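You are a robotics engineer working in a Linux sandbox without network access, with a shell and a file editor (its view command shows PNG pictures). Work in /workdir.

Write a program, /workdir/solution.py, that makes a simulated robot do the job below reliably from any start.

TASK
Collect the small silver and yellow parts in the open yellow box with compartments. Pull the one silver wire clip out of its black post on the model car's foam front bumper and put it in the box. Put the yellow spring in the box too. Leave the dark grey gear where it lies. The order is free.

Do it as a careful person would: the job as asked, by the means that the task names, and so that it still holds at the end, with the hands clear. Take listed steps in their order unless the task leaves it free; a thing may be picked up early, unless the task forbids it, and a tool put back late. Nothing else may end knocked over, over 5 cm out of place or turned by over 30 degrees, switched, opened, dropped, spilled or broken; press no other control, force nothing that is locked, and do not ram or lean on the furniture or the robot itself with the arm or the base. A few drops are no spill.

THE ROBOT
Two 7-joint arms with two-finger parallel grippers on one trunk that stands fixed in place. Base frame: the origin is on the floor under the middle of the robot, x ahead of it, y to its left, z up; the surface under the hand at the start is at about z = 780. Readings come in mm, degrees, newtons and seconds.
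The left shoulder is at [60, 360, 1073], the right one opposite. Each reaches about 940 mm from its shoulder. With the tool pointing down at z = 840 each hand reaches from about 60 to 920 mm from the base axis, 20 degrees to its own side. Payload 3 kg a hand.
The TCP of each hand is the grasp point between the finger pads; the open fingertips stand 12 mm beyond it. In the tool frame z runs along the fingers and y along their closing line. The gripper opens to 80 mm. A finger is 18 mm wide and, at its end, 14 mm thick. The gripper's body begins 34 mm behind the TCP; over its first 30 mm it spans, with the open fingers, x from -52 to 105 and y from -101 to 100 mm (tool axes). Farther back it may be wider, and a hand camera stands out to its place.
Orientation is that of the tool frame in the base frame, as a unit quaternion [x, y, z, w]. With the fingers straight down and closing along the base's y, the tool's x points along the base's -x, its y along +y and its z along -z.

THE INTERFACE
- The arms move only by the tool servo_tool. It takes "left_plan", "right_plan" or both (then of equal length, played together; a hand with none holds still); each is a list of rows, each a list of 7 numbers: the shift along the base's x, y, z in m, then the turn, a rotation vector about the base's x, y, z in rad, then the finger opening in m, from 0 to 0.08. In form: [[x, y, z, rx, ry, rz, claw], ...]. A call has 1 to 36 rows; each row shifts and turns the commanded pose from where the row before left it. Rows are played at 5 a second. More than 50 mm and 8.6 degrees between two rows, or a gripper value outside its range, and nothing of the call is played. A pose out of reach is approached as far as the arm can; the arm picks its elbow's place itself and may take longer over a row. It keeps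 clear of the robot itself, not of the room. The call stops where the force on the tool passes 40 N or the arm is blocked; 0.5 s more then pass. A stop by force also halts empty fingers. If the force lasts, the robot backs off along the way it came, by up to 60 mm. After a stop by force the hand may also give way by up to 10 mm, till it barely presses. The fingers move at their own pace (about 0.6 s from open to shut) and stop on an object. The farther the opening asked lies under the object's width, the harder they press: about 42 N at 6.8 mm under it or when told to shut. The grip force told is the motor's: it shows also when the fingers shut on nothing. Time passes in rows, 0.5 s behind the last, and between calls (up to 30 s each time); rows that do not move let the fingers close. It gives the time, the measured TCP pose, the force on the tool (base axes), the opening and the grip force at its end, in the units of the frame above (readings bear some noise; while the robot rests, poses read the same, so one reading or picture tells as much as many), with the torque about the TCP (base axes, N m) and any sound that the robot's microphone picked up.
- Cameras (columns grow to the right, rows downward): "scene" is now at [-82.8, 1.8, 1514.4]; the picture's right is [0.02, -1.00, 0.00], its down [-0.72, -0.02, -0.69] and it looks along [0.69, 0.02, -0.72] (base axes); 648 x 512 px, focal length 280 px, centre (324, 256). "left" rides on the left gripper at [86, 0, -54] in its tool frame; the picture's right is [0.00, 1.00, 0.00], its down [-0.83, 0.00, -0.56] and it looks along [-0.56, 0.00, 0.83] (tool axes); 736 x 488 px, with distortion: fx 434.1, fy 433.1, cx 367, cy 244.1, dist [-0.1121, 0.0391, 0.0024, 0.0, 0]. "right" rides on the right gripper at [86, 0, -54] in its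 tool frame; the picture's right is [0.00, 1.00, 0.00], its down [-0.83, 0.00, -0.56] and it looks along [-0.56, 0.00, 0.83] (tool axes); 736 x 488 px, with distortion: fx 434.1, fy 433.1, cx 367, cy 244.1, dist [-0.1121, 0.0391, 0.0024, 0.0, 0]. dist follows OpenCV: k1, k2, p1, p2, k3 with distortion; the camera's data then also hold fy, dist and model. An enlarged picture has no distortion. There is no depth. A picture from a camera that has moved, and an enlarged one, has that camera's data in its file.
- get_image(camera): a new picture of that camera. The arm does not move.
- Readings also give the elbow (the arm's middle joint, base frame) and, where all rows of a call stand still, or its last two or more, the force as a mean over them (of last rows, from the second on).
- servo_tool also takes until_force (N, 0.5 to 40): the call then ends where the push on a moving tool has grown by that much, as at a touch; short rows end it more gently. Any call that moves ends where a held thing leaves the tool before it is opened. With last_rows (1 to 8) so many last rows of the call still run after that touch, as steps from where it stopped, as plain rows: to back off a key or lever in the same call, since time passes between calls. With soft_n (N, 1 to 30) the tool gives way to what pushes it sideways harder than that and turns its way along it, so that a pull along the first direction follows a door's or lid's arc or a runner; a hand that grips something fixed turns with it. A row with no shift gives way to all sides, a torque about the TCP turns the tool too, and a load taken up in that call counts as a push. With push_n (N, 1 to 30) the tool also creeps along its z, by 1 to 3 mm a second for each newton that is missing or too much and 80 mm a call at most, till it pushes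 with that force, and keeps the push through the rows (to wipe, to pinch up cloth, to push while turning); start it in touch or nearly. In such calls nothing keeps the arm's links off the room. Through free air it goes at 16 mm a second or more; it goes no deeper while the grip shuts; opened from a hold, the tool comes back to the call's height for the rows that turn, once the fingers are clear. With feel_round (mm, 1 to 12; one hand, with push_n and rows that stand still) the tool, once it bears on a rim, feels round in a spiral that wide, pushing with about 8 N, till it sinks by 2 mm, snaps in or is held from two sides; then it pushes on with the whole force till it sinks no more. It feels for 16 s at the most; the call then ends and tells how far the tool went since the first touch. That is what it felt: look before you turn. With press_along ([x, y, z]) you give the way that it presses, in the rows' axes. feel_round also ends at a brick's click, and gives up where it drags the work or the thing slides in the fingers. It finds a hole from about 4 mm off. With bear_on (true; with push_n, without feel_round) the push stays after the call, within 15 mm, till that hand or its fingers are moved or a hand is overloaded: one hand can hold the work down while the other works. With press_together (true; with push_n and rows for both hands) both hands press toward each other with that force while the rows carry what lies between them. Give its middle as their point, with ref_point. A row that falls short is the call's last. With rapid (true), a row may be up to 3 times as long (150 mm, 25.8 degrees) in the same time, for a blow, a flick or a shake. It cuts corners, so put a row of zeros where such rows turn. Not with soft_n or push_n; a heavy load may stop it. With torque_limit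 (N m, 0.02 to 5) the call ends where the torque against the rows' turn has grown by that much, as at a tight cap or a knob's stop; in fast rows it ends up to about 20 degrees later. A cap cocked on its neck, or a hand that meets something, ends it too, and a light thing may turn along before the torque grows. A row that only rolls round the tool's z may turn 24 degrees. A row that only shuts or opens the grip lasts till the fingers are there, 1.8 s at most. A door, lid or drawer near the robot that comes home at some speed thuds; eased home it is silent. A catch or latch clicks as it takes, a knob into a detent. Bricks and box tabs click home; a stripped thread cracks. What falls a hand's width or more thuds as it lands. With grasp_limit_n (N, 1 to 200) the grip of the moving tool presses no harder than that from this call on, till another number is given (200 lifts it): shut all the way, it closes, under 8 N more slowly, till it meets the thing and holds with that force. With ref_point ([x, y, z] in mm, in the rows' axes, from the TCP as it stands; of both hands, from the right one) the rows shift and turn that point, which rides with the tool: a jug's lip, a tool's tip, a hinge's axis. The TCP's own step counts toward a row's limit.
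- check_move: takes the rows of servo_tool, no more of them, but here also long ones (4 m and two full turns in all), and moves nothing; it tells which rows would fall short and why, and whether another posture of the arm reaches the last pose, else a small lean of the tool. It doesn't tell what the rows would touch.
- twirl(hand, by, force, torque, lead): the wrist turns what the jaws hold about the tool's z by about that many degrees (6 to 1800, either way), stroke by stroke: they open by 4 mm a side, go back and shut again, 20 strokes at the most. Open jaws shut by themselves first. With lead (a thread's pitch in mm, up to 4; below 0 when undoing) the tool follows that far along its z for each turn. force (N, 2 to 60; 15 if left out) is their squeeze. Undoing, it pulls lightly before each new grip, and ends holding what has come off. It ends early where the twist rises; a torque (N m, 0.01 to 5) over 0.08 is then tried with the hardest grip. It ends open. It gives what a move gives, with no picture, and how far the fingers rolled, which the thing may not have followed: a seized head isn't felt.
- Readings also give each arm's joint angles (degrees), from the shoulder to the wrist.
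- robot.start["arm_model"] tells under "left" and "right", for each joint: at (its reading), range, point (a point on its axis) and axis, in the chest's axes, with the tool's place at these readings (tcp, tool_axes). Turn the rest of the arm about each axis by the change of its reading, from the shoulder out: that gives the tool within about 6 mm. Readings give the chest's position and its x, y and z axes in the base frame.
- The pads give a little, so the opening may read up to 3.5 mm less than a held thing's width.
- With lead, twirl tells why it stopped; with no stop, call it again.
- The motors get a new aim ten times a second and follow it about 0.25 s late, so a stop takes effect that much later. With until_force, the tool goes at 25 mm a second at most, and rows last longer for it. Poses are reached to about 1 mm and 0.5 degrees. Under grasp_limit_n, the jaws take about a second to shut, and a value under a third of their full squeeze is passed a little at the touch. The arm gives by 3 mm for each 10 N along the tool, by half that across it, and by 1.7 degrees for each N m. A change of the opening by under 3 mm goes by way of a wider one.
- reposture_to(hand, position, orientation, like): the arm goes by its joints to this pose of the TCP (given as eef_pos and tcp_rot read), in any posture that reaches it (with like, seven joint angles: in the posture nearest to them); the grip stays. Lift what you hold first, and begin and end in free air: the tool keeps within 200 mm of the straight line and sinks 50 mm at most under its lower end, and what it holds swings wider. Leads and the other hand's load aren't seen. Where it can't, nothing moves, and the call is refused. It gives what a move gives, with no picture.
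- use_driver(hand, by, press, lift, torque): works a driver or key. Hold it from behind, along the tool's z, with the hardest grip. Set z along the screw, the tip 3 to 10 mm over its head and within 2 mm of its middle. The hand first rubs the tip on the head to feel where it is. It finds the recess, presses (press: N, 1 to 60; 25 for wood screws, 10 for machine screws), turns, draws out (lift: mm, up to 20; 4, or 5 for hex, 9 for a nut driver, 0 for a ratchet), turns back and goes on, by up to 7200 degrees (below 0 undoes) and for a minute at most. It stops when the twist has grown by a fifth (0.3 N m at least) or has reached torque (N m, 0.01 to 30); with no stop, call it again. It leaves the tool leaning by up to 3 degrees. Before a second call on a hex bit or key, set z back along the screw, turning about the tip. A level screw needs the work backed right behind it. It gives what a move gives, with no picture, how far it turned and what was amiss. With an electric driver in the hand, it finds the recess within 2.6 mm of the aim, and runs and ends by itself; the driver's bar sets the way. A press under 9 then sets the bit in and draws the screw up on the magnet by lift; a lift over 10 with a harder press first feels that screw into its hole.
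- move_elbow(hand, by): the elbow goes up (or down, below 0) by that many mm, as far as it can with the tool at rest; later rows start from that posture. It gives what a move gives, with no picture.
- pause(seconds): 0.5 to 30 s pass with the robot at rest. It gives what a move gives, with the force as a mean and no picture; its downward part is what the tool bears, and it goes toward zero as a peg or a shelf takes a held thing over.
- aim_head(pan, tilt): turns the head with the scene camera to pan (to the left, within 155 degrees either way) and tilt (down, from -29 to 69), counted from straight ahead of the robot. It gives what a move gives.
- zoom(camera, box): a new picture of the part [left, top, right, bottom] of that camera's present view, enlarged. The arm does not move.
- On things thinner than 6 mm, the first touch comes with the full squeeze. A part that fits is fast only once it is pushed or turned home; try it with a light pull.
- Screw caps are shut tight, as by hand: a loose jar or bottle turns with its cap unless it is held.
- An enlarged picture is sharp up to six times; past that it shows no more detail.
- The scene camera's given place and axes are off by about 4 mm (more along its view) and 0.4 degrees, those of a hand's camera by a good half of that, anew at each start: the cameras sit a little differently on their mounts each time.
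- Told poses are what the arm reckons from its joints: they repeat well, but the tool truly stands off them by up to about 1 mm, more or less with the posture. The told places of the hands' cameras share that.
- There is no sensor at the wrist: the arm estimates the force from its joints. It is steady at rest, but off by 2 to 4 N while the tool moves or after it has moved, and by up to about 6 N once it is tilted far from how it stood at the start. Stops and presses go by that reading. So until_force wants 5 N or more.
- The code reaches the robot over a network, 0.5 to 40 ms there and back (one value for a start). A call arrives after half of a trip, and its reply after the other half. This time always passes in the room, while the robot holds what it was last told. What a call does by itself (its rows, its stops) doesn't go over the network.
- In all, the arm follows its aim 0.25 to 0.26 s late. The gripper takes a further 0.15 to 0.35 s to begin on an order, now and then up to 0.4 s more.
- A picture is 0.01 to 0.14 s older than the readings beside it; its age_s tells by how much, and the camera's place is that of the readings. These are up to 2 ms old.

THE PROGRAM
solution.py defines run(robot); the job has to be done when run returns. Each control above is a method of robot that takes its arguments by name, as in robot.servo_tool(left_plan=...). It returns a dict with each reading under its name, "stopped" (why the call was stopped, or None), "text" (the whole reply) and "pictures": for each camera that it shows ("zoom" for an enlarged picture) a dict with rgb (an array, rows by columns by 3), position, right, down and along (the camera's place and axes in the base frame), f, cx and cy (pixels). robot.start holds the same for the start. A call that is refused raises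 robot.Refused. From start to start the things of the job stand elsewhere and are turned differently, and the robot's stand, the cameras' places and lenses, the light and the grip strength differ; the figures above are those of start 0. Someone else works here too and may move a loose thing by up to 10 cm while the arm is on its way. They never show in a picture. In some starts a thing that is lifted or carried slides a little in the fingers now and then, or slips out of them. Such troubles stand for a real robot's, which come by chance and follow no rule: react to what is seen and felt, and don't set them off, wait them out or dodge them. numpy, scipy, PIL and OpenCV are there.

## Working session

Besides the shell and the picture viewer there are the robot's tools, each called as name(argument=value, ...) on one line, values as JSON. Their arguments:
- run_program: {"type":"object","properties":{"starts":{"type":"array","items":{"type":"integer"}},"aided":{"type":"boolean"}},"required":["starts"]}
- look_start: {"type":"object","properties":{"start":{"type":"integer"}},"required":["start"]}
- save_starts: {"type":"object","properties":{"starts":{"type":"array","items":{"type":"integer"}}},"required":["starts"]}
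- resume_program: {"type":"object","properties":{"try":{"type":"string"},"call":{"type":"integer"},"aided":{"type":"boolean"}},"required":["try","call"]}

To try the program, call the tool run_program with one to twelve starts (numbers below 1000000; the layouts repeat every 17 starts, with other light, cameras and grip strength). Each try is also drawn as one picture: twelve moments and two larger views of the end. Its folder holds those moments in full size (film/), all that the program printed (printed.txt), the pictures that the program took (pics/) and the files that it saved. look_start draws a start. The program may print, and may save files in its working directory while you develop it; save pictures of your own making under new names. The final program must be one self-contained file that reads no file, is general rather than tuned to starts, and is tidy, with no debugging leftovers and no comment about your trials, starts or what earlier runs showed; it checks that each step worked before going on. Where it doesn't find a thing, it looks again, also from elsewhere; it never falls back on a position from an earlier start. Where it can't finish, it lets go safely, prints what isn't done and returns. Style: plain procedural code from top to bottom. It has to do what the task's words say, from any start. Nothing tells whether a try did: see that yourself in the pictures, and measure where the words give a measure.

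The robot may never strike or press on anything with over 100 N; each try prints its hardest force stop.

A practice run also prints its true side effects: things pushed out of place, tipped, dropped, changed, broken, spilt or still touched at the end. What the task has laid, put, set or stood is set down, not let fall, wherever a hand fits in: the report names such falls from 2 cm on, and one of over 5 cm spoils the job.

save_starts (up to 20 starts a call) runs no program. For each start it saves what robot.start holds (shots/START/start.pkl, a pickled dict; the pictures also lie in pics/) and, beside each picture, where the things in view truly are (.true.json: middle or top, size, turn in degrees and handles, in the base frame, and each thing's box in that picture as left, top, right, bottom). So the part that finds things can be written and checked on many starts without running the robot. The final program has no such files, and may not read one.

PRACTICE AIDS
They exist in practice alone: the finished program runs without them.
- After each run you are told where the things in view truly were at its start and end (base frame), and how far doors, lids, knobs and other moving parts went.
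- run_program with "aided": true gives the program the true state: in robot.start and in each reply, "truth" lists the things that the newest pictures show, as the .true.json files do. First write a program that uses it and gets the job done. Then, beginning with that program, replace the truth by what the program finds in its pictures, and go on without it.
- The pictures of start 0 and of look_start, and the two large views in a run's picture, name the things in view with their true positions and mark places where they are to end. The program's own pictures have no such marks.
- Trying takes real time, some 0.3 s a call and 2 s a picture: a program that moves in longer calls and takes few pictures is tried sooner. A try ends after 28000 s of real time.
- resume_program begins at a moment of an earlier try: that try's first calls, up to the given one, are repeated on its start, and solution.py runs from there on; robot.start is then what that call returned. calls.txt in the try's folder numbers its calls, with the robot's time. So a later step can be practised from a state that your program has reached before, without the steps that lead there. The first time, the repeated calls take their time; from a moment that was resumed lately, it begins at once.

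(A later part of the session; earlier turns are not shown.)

```bash
cd /workdir && ls && wc -l src/* && cat build.sh mk.sh lg.sh && cat src/p1_head.py src/p2_motion.py src/p3_camera.py
```

```text
__pycache__
build.sh
cal_dev.py
dev.py
e_drop.py
e_geo.py
e_rec.py
e_shape.py
e_sq.py
exp1.py
exp2.py
exp3.py
exp4.py
exp5.py
lg.sh
lib0.py
lk.py
lying.py
m.py
mk.sh
mont.py
pics
runs
shim.py
shots
slide.py
solution.py
src
src_v1
src_v2
start0
t1.py
t10.py
t11.py
t12.py
t13.py
t2.py
t3.py
t4.py
t5.py
t6.py
t7.py
t8.py
t9.py
tri.py
v
   55 src/p1_head.py
  126 src/p2_motion.py
  123 src/p3_camera.py
  306 src/p4_find.py
  542 src/p5_task.py
 1152 total
#!/bin/bash
cat src/p*.py > m.py
if [ "$1" = final ]; then cp m.py solution.py; else cat m.py shim.py > solution.py; fi
python3 -c "import m"
#!/bin/bash
# practice: library + shim + an experiment file
cat src/p*.py > m.py; cat m.py "$1" shim.py > solution.py; python3 -m py_compile solution.py
#!/bin/bash
# short log: run, start pattern, lines, width
awk "/$2/{f=1} f" $1/log.txt | grep -v '^  look \|look_into_box\|find_box' | sed "s/stopped in row/STOP/; s/(left hand): //; s/(right hand): //; s/; the commanded pose.*\(measured one\|tool got\)//; s/the force on the tool changed by as much as was asked/touch/; s/'//g; s/  */ /g; s/\([0-9]\.[0-9]\)[0-9]\{4,\}/\1/g" | cut -c1-${4:-230} | head -${3:-70}
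"""Put the body clip of the model car and the yellow spring into the parts box.

Lengths are in mm and angles in degrees, in the base frame unless a comment says otherwise.
"""
from itertools import product

import cv2
import numpy as np
from scipy import ndimage, optimize
from scipy.spatial.transform import Rotation

BENCH = 780.0
UP = np.array([0.0, 0.0, 1.0])
SIDE = {"left": 1, "right": -1}
SHOULDER = {"left": np.array([60.0, 360.0, 1073.0]), "right": np.array([60.0, -360.0, 1073.0])}
FINGERTIP = 12.0                        # beyond the TCP

# One half of a hand as boxes (low corner, high corner) in tool axes; a finger's y counts from its pad.
HAND_BOXES = np.array([[[-20, 0, -108], [20, 101, -34]], [[-52, 0, -84], [-28, 17, -44]],
                       [[20, 0, -98], [75, 8, -68]], [[75, 0, -84], [104, 17, -49]],
                       [[-46, 0, -200], [46, 100, -106]]])
FINGER_BOXES = np.array([[[-9, 0, -6], [9, 14, 12]], [[-11, 0, -20], [11, 22, -6]], [[-12, 0, -34], [12, 26, -20]]])

# The car, in its own axes: x across it away from the robot, y to its front.
WHEEL_HEIGHT = BENCH + 100.0            # hub of a car that is on its stand
WHEELBASE = 330.0
MAT, BUMPER_TOP = BENCH + 3.0, BENCH + 102.0
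LOOP_FROM_HUB = np.array([76.5, 83.0, 32.5])
# One side of the clip's loop, from its tip to its neck, counted from the loop's middle.
HALF_LOOP = np.array([[-5.6, 0.0, -1.8], [-4.2, 1.9, -1.35], [-2.2, 3.45, -0.7], [0.0, 4.3, 0.0],
                      [2.2, 3.95, 0.7], [4.0, 2.9, 1.3], [6.0, 1.5, 1.9]])
# The whole clip, from the end of its wavy leg round the loop to the end of its straight leg.
CLIP_WIRE = np.array([[13.6, -3.8, -0.7], [9.8, -2.3, -0.1], [4.0, -4.0, 0.7], [-2.5, -1.2, 1.6], [-9.0, -4.1, 0.0],
                      [-12.3, -2.6, -0.9], [-14.4, -0.2, -1.4], [-12.3, 2.3, -0.9], [-8.7, 4.2, 0.0],
                      [-2.2, 1.6, 1.6], [-1.2, 0.7, 1.4], [15.5, 0.2, -1.4]])
CLIP_RESTS = ((0, 0), (180, 10), (50, 0), (-50, 0))     # the rolls and tilts in which it can lie

# The box, in its own axes: x along its length.
BOX_HALF = np.array([80.0, 63.7])
BOX_FLOOR, BOX_RIM = BENCH + 3.5, BENCH + 31.0
DIVIDERS = np.array([[[-80, -1], [80, -1]], [[-47, -64], [-47, -1]], [[0, -64], [0, -1]],
                     [[-27.5, -1], [-27.5, 64]], [[25, -1], [25, 64]]])

SPRING_RADIUS, SPRING_LENGTH = 11.0, 45.0

CLIP_PITCH = 12.0                       # the fingertips lean in under the pad on the post
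CLIP_GRIP = np.array([-5.0, 0.0, 6.5])  # the loop's middle, in tool axes
CARRY_HEIGHT, HIGH_OVER_CAR = BENCH + 95.0, BENCH + 210.0

# For each part: its length and width, where along it the pads go, how far over the ground the fingertips
# take it when it lies, the squeeze in N, and the openings that show that it is held.
CLIP = {"size": (31, 9), "grip_at": -3, "tips": 0, "squeeze": 10, "held": (0.5, 13)}
SPRING = {"size": (45, 22), "grip_at": 0, "tips": 6, "squeeze": 15, "held": (15, 27)}

state = {}


# ---------------------------------------------------------------- moving

def turned(yaw):
    return Rotation.from_euler("z", yaw, degrees=True)


def tool(yaw, pitch=0.0):
    """Fingers down, their tips leaning ahead by pitch, and the whole turned by yaw."""
    return turned(yaw) * Rotation.from_euler("y", 180.0 - pitch, degrees=True)


def tool_pose(hand):
    now = state["now"]
    return np.array(now[hand + "_eef_pos"], float), Rotation.from_quat(now[hand + "_tcp_rot"])


def tool_angles(hand):
    """The present yaw, counted on from the last one asked for, and the pitch."""
    rotation = tool_pose(hand)[1]
    across = rotation.apply([0, 1, 0])
    yaw = np.degrees(np.arctan2(-across[0], across[1]))
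    yaw += 360 * np.round((state["yaw"][hand] - yaw) / 360)
    fingers = (turned(-yaw) * rotation).apply([0, 0, 1])
    return yaw, np.degrees(np.arctan2(fingers[0], -fingers[2]))


def bearing(hand, point):
    """The direction from the shoulder to a point: the yaw at which the wrist is least twisted."""
    way = np.asarray(point[:2]) - SHOULDER[hand][:2]
    return np.degrees(np.arctan2(way[1], way[0]))


def reachable_yaw(hand, point, yaw):
    """The same direction as a yaw, counted so that it lies in the wrist's range."""
    middle = bearing(hand, point) - 45 * SIDE[hand]
    return middle + (yaw - middle + 180) % 360 - 180


def plan_rows(hand, goals, step, turn_step, eased):
    """Rows that lead the tool through goals, each a (position, yaw, pitch)."""
    position, rotation = tool_pose(hand)
    before = np.r_[position, tool_angles(hand)]
    rows = []
    for goal in goals:
        after = np.r_[goal[0], goal[1], goal[2]]
        change = after - before
        count = max(np.linalg.norm(change[:3]) / step, np.linalg.norm(change[3:]) / turn_step)
        shares = np.linspace(0, 1, int(count * (1.5 if eased else 1)) + 2)[1:]
        for share in shares * shares * (3 - 2 * shares) if eased else shares:
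            at = before + share * change
            aim = tool(at[3], at[4])
            turn = (aim * rotation.inv()).as_rotvec()
            rows.append([*((at[:3] - position) / 1000), *turn, state["opening"][hand] / 1000])
            position, rotation = at[:3], aim
        before = after
    return [[float(value) for value in row] for row in rows]


def in_reach(hand, *goals):
    rows = plan_rows(hand, goals, 80.0, 20.0, False)
    try:
        return "fall short" not in state["robot"].check_move(**{hand + "_plan": rows})["text"]
    except state["robot"].Refused:
        return False


def move(hand, position, yaw, pitch=0.0, step=45.0, **options):
    """Go straight to a pose, by at most step a row. Tells whether the tool got there."""
    rows = plan_rows(hand, [(position, yaw, pitch)], step, 7.5, "until_force" not in options)
    for first in range(0, len(rows), 36):
        state["now"] = state["robot"].servo_tool(**{hand + "_plan": rows[first:first + 36]}, **options)
        state["yaw"][hand] += np.degrees(sum(row[5] for row in rows[first:first + 36]))
        if state["now"]["stopped"]:
            break
    state["yaw"][hand] = tool_angles(hand)[0]
    return not state["now"]["stopped"] and np.linalg.norm(tool_pose(hand)[0] - position) < 4


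def shift(hand, by, step=45.0, **options):
    return move(hand, tool_pose(hand)[0] + by, *tool_angles(hand), step, **options)


def set_fingers(hand, opening, **options):
    state["opening"][hand] = opening
    rows = [[0, 0, 0, 0, 0, 0, opening / 1000]] * 5
    state["now"] = state["robot"].servo_tool(**{hand + "_plan": rows}, **options)


def rise(hand, height, step=45.0):
    below = height - tool_pose(hand)[0][2]
    return below < 3 or shift(hand, below * UP, step)


def gap(hand):
    return state["now"][hand + "_width"]


def push(hand):
    return np.array(state["now"][hand + "_wrist_force"], float)


def holds(hand, part):
    return state["opening"][hand] == 0 and part["held"][0] < gap(hand) < part["held"][1]


def park(hand):
    """Lift the hand clear of the work and take it out to its own side."""
    if hand is not None and rise(hand, HIGH_OVER_CAR):
        move(hand, np.array([380.0, 560.0 * SIDE[hand], BENCH + 300]), 0.0)
    state["working"] = None


def take_hand(*places):
    """The hand to work at these places with: the one at work if it reaches them easily, else the nearer."""
    far = {hand: max(np.linalg.norm(SHOULDER[hand][:2] - place[:2]) for place in places) for hand in SIDE}
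    hand = state["working"] if far.get(state["working"], np.inf) < 730 else min(far, key=far.get)
    return work_with(hand)


def work_with(hand):
    if state["working"] != hand:
        park(state["working"])
    state["working"] = hand
    return hand


# ---------------------------------------------------------------- cameras

def project(camera, points):
    offset = np.asarray(points, float) - camera["position"]
    depth = np.maximum(offset @ camera["along"], 1.0)
    x, y = offset @ camera["right"] / depth, offset @ camera["down"] / depth
    if "dist" in camera:
        k1, k2, p1, p2, k3 = camera["dist"]
        r = x * x + y * y
        gain = 1 + r * (k1 + r * (k2 + r * k3))
        x, y = (x * gain + 2 * p1 * x * y + p2 * (r + 2 * x * x),
                y * gain + 2 * p2 * x * y + p1 * (r + 2 * y * y))
    return np.stack([camera["cx"] + camera["f"] * x, camera["cy"] + camera.get("fy", camera["f"]) * y], -1)


def on_level(picture, pixels, height):
    """Where the rays of an enlarged picture's pixels meet a level plane."""
    pixels = np.asarray(pixels, float)
    rays = (picture["along"] + (pixels[..., :1] - picture["cx"]) / picture["f"] * picture["right"]
            + (pixels[..., 1:] - picture["cy"]) / picture["f"] * picture["down"])
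    return picture["position"] + rays * (height - picture["position"][2]) / np.minimum(rays[..., 2:], -0.01)


def pixels_per_mm(picture, point):
    return picture["f"] / max((np.asarray(point) - picture["position"]) @ picture["along"], 1.0)


def sample(image, pixels, outside=0.0):
    return ndimage.map_coordinates(image, [pixels[..., 1], pixels[..., 0]], order=1, cval=outside)


def scale_at_middle(picture, height):
    return pixels_per_mm(picture, on_level(picture, np.array(picture["rgb"].shape[1::-1]) / 2, height))


def log_brightness(picture, blur):
    return np.log(cv2.GaussianBlur(picture["rgb"].astype(np.float32).mean(2), (0, 0), blur) + 10)


def from_above(picture, middle, reach, fine):
    """A level square round a point, at fine cells a mm: where each cell lies, and its colour."""
    axis = np.arange(-reach, reach + 0.01, 1 / fine)
    places = middle + np.stack(np.meshgrid(axis, axis, [0], indexing="ij"), -1)[:, :, 0]
    blur = max(0.6 * pixels_per_mm(picture, middle) / fine, 0.3)
    rgb = cv2.GaussianBlur(picture["rgb"].astype(np.float32), (0, 0), blur)
    pixels = project(picture, places).astype(np.float32)
    return places, cv2.remap(rgb, pixels, None, cv2.INTER_LINEAR, borderMode=cv2.BORDER_REPLICATE)


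def grid_search(score, start, stages):
    """Maximise a score of many candidates at once, over ever finer grids of (reach, step)."""
    best = np.asarray(start, float)
    for reach, step in stages:
        axes = [np.arange(-r, r + step / 2, step) for r in np.broadcast_to(reach, best.shape)]
        candidates = best + np.stack(np.meshgrid(*axes, indexing="ij"), -1).reshape(-1, len(best))
        scores = np.concatenate([score(part) for part in np.array_split(candidates, len(candidates) // 8000 + 1)])
        best = candidates[scores.argmax()]
    return best, scores.max()


def moved_camera(camera, rotation, offset):
    axes = {name: rotation.apply(camera[name]) for name in ("right", "down", "along")}
    return {**camera, **axes, "position": rotation.apply(camera["position"]) + offset}


def calibrate(hand, picture):
    """Find how a hand's camera truly sits, from the edges between the black pads and the white fingers."""
    position, rotation = tool_pose(hand)
    mount = moved_camera(picture, rotation.inv(), -rotation.inv().apply(position))
    half = state["now"][hand + "_width"] / 2
    edges = []                          # a point on an edge and a step to its white side, in tool axes
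    for side in (-1, 1):
        edges += [((8.8, side * (half + 9.55), z), (0, side * 0.3, 0)) for z in np.linspace(-5.1, 8, 14)]
        edges += [((8.8, side * (half + y), -5.7), (0, 0, -0.3)) for y in np.linspace(8.65, 9.25, 4)]
        edges += [((x, side * (half + 8.35), -5.7), (0, side * 0.3, 0)) for x in np.linspace(7.8, -6, 14)]
    points, steps = np.array(edges).transpose(1, 0, 2)
    light = log_brightness(picture, 0.7)

    def contrast(errors):
        at = points - errors[:, None]
        return (sample(light, project(mount, at + steps), 4) - sample(light, project(mount, at - steps), 4)).mean(1)

    error, score = grid_search(contrast, np.zeros(3), [((8, 6, 9), 0.5), (1.0, 0.1)])
    state["mount"][hand] = mount
    state["mount_error"][hand] = error if score > 0.3 else np.zeros(3)
    return score > 0.3


def corners(centre, half):
    signs = np.array([[x, y, z] for x in (-1, 1) for y in (-1, 1) for z in (-1, 1)])
    return np.asarray(centre) + signs * np.asarray(half)


def look(name, points):
    """An enlarged picture that takes in the points, as far as the camera sees them."""
    if name == "scene":
        camera, error = state["scene"], np.zeros(3)
    else:
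        state["now"] = state["robot"].pause(seconds=0.5)
        position, rotation = tool_pose(name)
        error = rotation.apply(state["mount_error"][name])
        camera = moved_camera(state["mount"][name], rotation, position + error)
    whole = np.array(camera["rgb"].shape[1::-1])
    pixels = np.clip(project(camera, points), 0, whole)
    size = whole * np.clip((np.ptp(pixels, axis=0) / whole).max(), 1 / 6, 1)
    corner = np.clip((pixels.min(0) + pixels.max(0) - size) / 2, 0, whole - size)
    box = [int(value) for value in (*corner, *(corner + size))]
    picture = state["robot"].zoom(camera=name, box=box)["pictures"]["zoom"]
    return {**picture, "position": picture["position"] + error, "camera": name}


def view_position(hand, target, yaw, pitch, distance, slant):
    """Where the TCP stands for its camera to see a target from a distance, slant degrees off plumb."""
    ray = tool(yaw, slant).apply([0, 0, 1])
    return np.asarray(target) - distance * ray - tool(yaw, pitch).apply(state["mount"][hand]["position"])


def aim_head(pan):
    state["now"] = state["robot"].aim_head(pan=pan, tilt=48)
    state["scene"] = state["robot"].get_image(camera="scene")["pictures"]["scene"]
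    state["pan"] = pan
```

```bash
cd /workdir && cat src/p4_find.py
```

```text
# ---------------------------------------------------------------- finding the car and its clip

def wheel_contrast(picture, light, hubs, yaw, white, black):
    """How evenly the rings of a white wheel stand out from the rings of its black tyre."""
    angles = np.radians(np.arange(0, 360, 20))
    spokes = turned(yaw).apply(np.c_[0 * angles, np.cos(angles), np.sin(angles)])
    hubs = np.c_[hubs, np.full(len(hubs), WHEEL_HEIGHT)][:, None]
    rings = [sample(light, project(picture, hubs + radius * spokes), 4) for radius in (*white, *black)]
    contrast = np.mean(rings[:len(white)], 0) - np.max(rings[len(white):], 0)
    return contrast.mean(1) - 0.5 * contrast.std(1)


def fit_wheel(picture, guess, yaw, reach):
    """The hub of a wheel that is within reach of a guess, or None."""
    scale = pixels_per_mm(picture, [*guess[:2], WHEEL_HEIGHT])
    soft, sharp = log_brightness(picture, 2 * scale), log_brightness(picture, max(0.6 * scale, 0.5))
    hub, score = grid_search(lambda hubs: wheel_contrast(picture, soft, hubs, yaw, (24, 33, 41), (50, 54)),
                             guess[:2], [(reach, 2)])
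    hub, _ = grid_search(lambda hubs: wheel_contrast(picture, sharp, hubs, yaw, (42.5,), (46.5,)), hub, [(5, 0.25)])
    return np.r_[hub, WHEEL_HEIGHT] if score > 0.4 else None


def find_car(picture):
    """The front hub and the yaw of the car, from the two wheels on its near side, or None."""
    light = log_brightness(picture, 1.0)
    places = np.stack(np.meshgrid(np.arange(450, 1000, 4.0), np.arange(-700, 700, 4.0), indexing="ij"), -1)
    scores = np.max([[wheel_contrast(picture, light, row, yaw, (24, 33, 41), (50, 54)) for row in places]
                     for yaw in (-25, 0, 25)], 0)
    peaks = (scores == ndimage.maximum_filter(scores, 15)) & (scores > 0.3)
    wheels = list(zip(places[peaks], scores[peaks]))
    pairs = [(front_score + rear_score, *front, *rear) for front, front_score in wheels for rear, rear_score in wheels
             if front[1] - rear[1] > WHEELBASE / 2 and abs(np.linalg.norm(front - rear) - WHEELBASE) < 20]
    if not pairs:
        return None
    front, rear = np.reshape(max(pairs)[1:], (2, 2))
    yaw = np.degrees(np.arctan2(rear[0] - front[0], front[1] - rear[1]))
    front, rear = fit_wheel(picture, front, yaw, 8), fit_wheel(picture, rear, yaw, 8)
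    if front is None or rear is None:
        return None
    return {"hub": front, "yaw": np.degrees(np.arctan2(rear[0] - front[0], front[1] - rear[1]))}


def along_line(points, count):
    """Points spread evenly along a broken line."""
    length = np.r_[0, np.cumsum(np.linalg.norm(np.diff(points, axis=0), axis=1))]
    return np.stack([np.interp(np.linspace(0, length[-1], count), length, axis) for axis in points.T], -1)


def wire_contrast(picture, wire, near):
    """A function that tells how much brighter than its two sides the wire is, for many places of it."""
    scale = pixels_per_mm(picture, near)
    light = log_brightness(picture, 0.2 * scale)
    tangent = np.gradient(project(picture, near + wire), axis=0)
    across = tangent[:, ::-1] * [scale, -scale] / np.linalg.norm(tangent, axis=1, keepdims=True)

    def contrast(places):
        pixels = project(picture, places[:, None] + wire)
        left, right, *middle = [sample(light, pixels + across * by, 4) for by in (-1.15, 1.15, -0.3, 0.3)]
        middle = np.mean(middle, 0)
        return (np.tanh(2 * (middle - left)) + np.tanh(2 * (middle - right))).mean(1) / 2

    return contrast


def fit_loop(pictures, guess, yaw, reach):
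    """The middle of the clip's loop, where its shape matches in all the pictures, or None."""
    shape = along_line(np.vstack([HALF_LOOP[:0:-1] * [1, -1, 1], HALF_LOOP]), 30)
    fits = []
    for roll in (0, -45, 45, -90, 90):
        wire = Rotation.from_euler("xz", [roll, yaw], degrees=True).apply(shape)
        views = [wire_contrast(picture, wire, guess) for picture in pictures]
        fits.append(grid_search(lambda places: np.mean([view(places) for view in views], 0),
                                guess, [(reach, 0.6), (1.2, 0.15)]))
    loop, score = max(fits, key=lambda fit: fit[1])
    return loop if score > 0.3 else None


def short_wires(image, fine):
    """For each of eight directions, where a thin bright line runs that is no part of a long straight one."""
    light = np.log(image + 15).mean(2)
    lines = []
    for angle in np.radians(np.arange(0, 180, 22.5)):
        across = 1.5 * fine * np.array([np.cos(angle), -np.sin(angle)])
        sides = [cv2.warpAffine(light, np.c_[np.eye(2), side * across], light.shape[::-1]) for side in (-1, 1)]
        lines.append(np.tanh(10 * np.maximum(light - np.maximum(*sides), 0)))
    strong = (np.max(lines, 0) > 0.4).astype(np.uint8)
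    straight = cv2.HoughLinesP(strong, 1, np.pi / 360, int(29 * fine), minLineLength=36 * fine, maxLineGap=3)
    kept = np.ones_like(strong)
    for ends in [] if straight is None else straight.reshape(-1, 2, 2).tolist():
        cv2.line(kept, *map(tuple, ends), 0, 5)
    return np.array([cv2.dilate(line * kept, disc(1)) for line in lines])


def match_clip(picture, middle, reach, allowed):
    """The likeliest places of a lying clip within reach of a point and where allowed(places) is true.

    Each is (score, point on the ground, yaw), the best first.
    """
    fine, border = 2.5, 50
    places, image = from_above(picture, middle, reach + border / fine, fine)
    lines = short_wires(image, fine)
    places = places[border:-border, border:-border]
    clutter = cv2.blur(lines.mean(0), (90, 90))[border:-border, border:-border] + ~allowed(places)
    lean = (middle - picture["position"])[:2] / (picture["position"][2] - middle[2])
    size = len(places)
    scores, yaws = np.full((size, size), -1.0), np.zeros((size, size))
    for roll, tilt in CLIP_RESTS:
        for yaw in range(0, 360, 6):
            wire = Rotation.from_euler("xyz", [roll, tilt, yaw], degrees=True).apply(along_line(CLIP_WIRE, 48))
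            wire = wire[:, :2] + (wire[:, 2:] - wire[:, 2].min() + 0.6) * lean
            ways = np.round(np.arctan2(*np.gradient(wire, axis=0).T[::-1]) / (np.pi / 8)).astype(int) % 8
            cells = np.clip(np.round(wire * fine).astype(int) + border, 0, 2 * border)
            score = sum(lines[way, i:i + size, j:j + size] for way, (i, j) in zip(ways, cells)) / len(wire) - clutter
            yaws[score > scores] = yaw
            scores = np.maximum(scores, score)
    peaks = scores == ndimage.maximum_filter(scores, 2 * border)
    return sorted(zip(scores[peaks], places[peaks], yaws[peaks]), key=lambda peak: -peak[0])


def find_lying_clip(picture, middle, reach, allowed):
    """The pose of the clip, where a likely place also matches it in the closest view, or None."""
    for score, place, _ in match_clip(picture, middle, reach, allowed)[:3]:
        if score > 0.38:
            close = look(picture["camera"], corners(place, [24, 24, 3]))
            place[2] = middle[2] if middle[2] > MAT else ground_at(place)
            score, place, yaw = match_clip(close, place, 8, allowed)[0]
            if score > 0.55:
                return {"at": place, "yaw": yaw}
    return None


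def clip_on_bench(picture, middle, reach):
    """The pose of the clip, if it lies round a point of the bench, or of the bumper if the point is that high."""
    bumper, *others = [hull_mask(picture, project(picture, part)) for part in car_parts()]
    shown = bumper if middle[2] > MAT else 1 - np.max([bumper, *others], 0)
    return find_lying_clip(picture, middle, reach,
                           lambda places: (sample(shown, project(picture, places)) > 0) & (off_box(places) > 0))


def clip_in_box(picture):
    middle = np.r_[state["box"][:2], BOX_FLOOR]
    return find_lying_clip(picture, middle, 95, lambda places: off_box(places) == 0) is not None


# ---------------------------------------------------------------- finding the box and the spring

def yellowness(picture):
    red, green, blue = cv2.GaussianBlur(picture["rgb"].astype(np.float32), (0, 0), 0.8).transpose(2, 0, 1)
    return (np.minimum(red, green) - blue) / (np.maximum(red, green) + 20)


def disc(radius):
    return cv2.getStructuringElement(cv2.MORPH_ELLIPSE, (2 * max(int(round(radius)), 1) + 1,) * 2)


def patches(mask):
    """The pixels of each connected patch of a mask, the largest first."""
    labels, _ = ndimage.label(mask, np.ones((3, 3)))
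    found = ndimage.value_indices(labels, ignore_value=0).values()
    return sorted((np.c_[columns, rows] for rows, columns in found), key=len, reverse=True)


def hull_mask(picture, pixels):
    mask = np.zeros(picture["rgb"].shape[:2], np.uint8)
    hull = cv2.convexHull(np.clip(pixels, -5000, 5000).astype(np.float32))
    return cv2.fillConvexPoly(mask, np.round(hull * 8).astype(np.int32), 1, shift=3)


def fit_outline(picture, mask, shape, guesses, hidden=None):
    """Move shape(pose) till its outline lies on the mask's. Gives the pose and the share that matches."""
    scale = pixels_per_mm(picture, shape(guesses[0]).mean(0))
    distance = ndimage.distance_transform_edt(mask == 0) - ndimage.distance_transform_edt(mask)
    distance[[0, 1, -2, -1]] = distance[:, [0, 1, -2, -1]] = np.nan
    if hidden is not None:
        distance[hidden] = np.nan
    tolerance = scale + 1.0

    def misses(pose):
        hull = cv2.convexHull(project(picture, shape(pose)).astype(np.float32))[:, 0]
        miss = sample(distance, along_line(np.vstack([hull, hull[:1]]), 120), np.nan)
        miss = miss[np.isfinite(miss)]
        if len(miss) < 45:
            return np.array([50.0])
        blurred_out = np.clip(np.median(miss), -2, 0)
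        return (miss - blurred_out) / tolerance

    fits = []
    for guess in guesses:
        simplex = np.vstack([guess, guess + 4 * np.eye(len(guess))])
        fits.append(optimize.minimize(lambda pose: np.log1p((2 * misses(pose)) ** 2).mean(), guess,
                                      method="Nelder-Mead", options={"initial_simplex": simplex, "xatol": 0.05}))
    pose = min(fits, key=lambda fit: fit.fun).x
    return pose, np.mean(np.abs(misses(pose)) < 1)


def in_base(box, points, height):
    """Points given in the box's axes, in the base frame."""
    points = np.asarray(points, float)
    cos, sin = np.cos(np.radians(box[2])), np.sin(np.radians(box[2]))
    flat = box[:2] + points @ np.array([[cos, sin], [-sin, cos]])
    return np.concatenate([flat, np.full_like(flat[..., :1], height)], -1)


def in_box_axes(box, points):
    cos, sin = np.cos(np.radians(box[2])), np.sin(np.radians(box[2]))
    return (np.asarray(points)[..., :2] - box[:2]) @ np.array([[cos, -sin], [sin, cos]])


def box_shape(box):
    angles = np.radians(np.arange(7.5, 360, 15))
    ring = np.c_[np.cos(angles), np.sin(angles)]
    rim, foot = (np.sign(ring) * (BOX_HALF - inset - 8) + 8 * ring for inset in (0, 3.5))
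    return np.vstack([in_base(box, rim, BOX_RIM - 0.5), in_base(box, foot, BENCH)])


def divider_edges(picture, box):
    """How sharply the tops of the short dividers show where a box so placed has them."""
    light = log_brightness(picture, 0.3 * pixels_per_mm(picture, [*box[:2], BOX_RIM]))
    tops = np.array([along_line(ends, 20)[3:-3] for ends in DIVIDERS[1:]])
    band = tops[..., None, :] + np.outer(np.linspace(-2.2, 2.2, 9), [1, 0])
    return np.ptp(sample(light, project(picture, in_base(box, band, BOX_RIM - 1))), axis=-1).mean()


def find_box(picture, guess=None):
    """The box's x, y and yaw, or None. With a guess, a part of the box in view is enough."""
    scale = scale_at_middle(picture, BENCH)
    mask = cv2.morphologyEx((yellowness(picture) > 0.3).astype(np.uint8), cv2.MORPH_OPEN, disc(2.5 * scale))
    for pixels in patches(mask)[:3]:
        solid = np.zeros_like(mask)
        solid[pixels[:, 1], pixels[:, 0]] = 1
        solid = ndimage.binary_fill_holes(cv2.morphologyEx(solid, cv2.MORPH_CLOSE, disc(4 * scale)))
        flat = on_level(picture, pixels[::7], (BENCH + BOX_RIM) / 2)[:, :2]
        middle, sides, angle = cv2.minAreaRect(flat.astype(np.float32))
        if not 80 < max(sides) < 280:
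            continue
        guesses = [np.r_[middle, angle + turn] for turn in (0, 90)] if guess is None else [guess]
        box, match = fit_outline(picture, solid, box_shape, guesses)
        if match > (0.6 if guess is None else 0.45):
            ways = [box, box + [0, 0, 180]] if guess is None else [box]
            return max(ways, key=lambda way: divider_edges(picture, way))
    return None


def spring_shape(pose, ground):
    """Points round the two ends of a spring that stands at (x, y) or lies at (x, y, yaw)."""
    angles = np.radians(np.arange(0, 360, 15))
    ends = np.array([[SPRING_RADIUS * np.cos(angle), SPRING_RADIUS * np.sin(angle), end * (SPRING_LENGTH / 2 - 0.5)]
                     for angle in angles for end in (-1, 1)])
    if len(pose) == 2:
        return ends + [*pose, ground + SPRING_LENGTH / 2]
    return turned(pose[2]).apply(ends[:, ::-1]) + [*pose[:2], ground + SPRING_RADIUS]


def fit_springs(picture, mask, ground, hidden=None):
    """Each patch of a mask that has a spring's size, as (how its outline matches, pose), the best first."""
    closed = cv2.morphologyEx(mask.astype(np.uint8), cv2.MORPH_CLOSE, disc(2.5 * scale_at_middle(picture, ground)))
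    found = []
    for pixels in patches(closed)[:12]:
        solid = hull_mask(picture, pixels)
        middle = on_level(picture, np.argwhere(solid).mean(0)[::-1], ground + 17)
        if not 250 < solid.sum() / pixels_per_mm(picture, middle) ** 2 < 2000:
            continue
        fits = [fit_outline(picture, solid, lambda pose: spring_shape(pose, ground), guesses, hidden)
                for guesses in ([middle[:2]], [np.r_[middle[:2], yaw] for yaw in (0, 60, 120)])]
        pose, match = max(fits, key=lambda fit: fit[1] + 0.05 * (len(fit[0]) == 2))
        found.append((match, pose))
    return sorted(found, key=lambda fit: -fit[0])


def springs_outside_box(picture):
    scale = scale_at_middle(picture, BENCH)
    box = hull_mask(picture, project(picture, box_shape(state["box"])))
    mask = yellowness(picture) > np.interp(scale, (0.6, 2.0), (0.08, 0.22))
    mask &= cv2.dilate(box, disc(3 * scale + 1)) == 0
    return fit_springs(picture, mask, BENCH, cv2.dilate(box, disc(4 * scale + 3)) > 0)


def spring_on_bench(picture, middle, reach):
    """The pose of the spring, if it stands or lies outside the box within reach of a point."""
    for match, pose in springs_outside_box(picture):
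        if match > 0.72 and np.abs(pose[:2] - middle[:2]).max() < reach:
            return {"at": np.r_[pose[:2], ground_at(pose)], "yaw": pose[2] if len(pose) == 3 else None}
    return None


def spring_in_box(picture):
    """Whether the box holds a patch as wide as the spring that is redder than its own yellow."""
    places, image = from_above(picture, np.r_[state["box"][:2], BOX_RIM], 105, 1.0)
    red, green, blue = np.log(image + 10).transpose(2, 0, 1)
    redness, depth = red - green, green - blue
    inside = (np.abs(in_box_axes(state["box"], places)) < BOX_HALF - 4).all(-1) & (depth > 0.3)
    usual = np.polyval(np.polyfit(depth[inside], redness[inside], 1), depth)
    redder = (inside & (redness > usual + 0.05)).astype(np.float32)
    window = disc(SPRING_RADIUS).astype(np.float32)
    return cv2.filter2D(redder, -1, window / window.sum()).max() > 0.25


def dark_things(picture, middle):
    """Points of small dark things, such as the gear, on the bench round a point."""
    places, image = from_above(picture, np.r_[middle[:2], BENCH + 8], 90, 1.0)
    light = image.mean(2)
    dark = (light < 0.6 * cv2.morphologyEx(light, cv2.MORPH_CLOSE, disc(22))).astype(np.uint8)
    dark = cv2.morphologyEx(cv2.morphologyEx(dark, cv2.MORPH_CLOSE, disc(2)), cv2.MORPH_OPEN, disc(7))
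    return places[::3, ::3][dark[::3, ::3] > 0]
```

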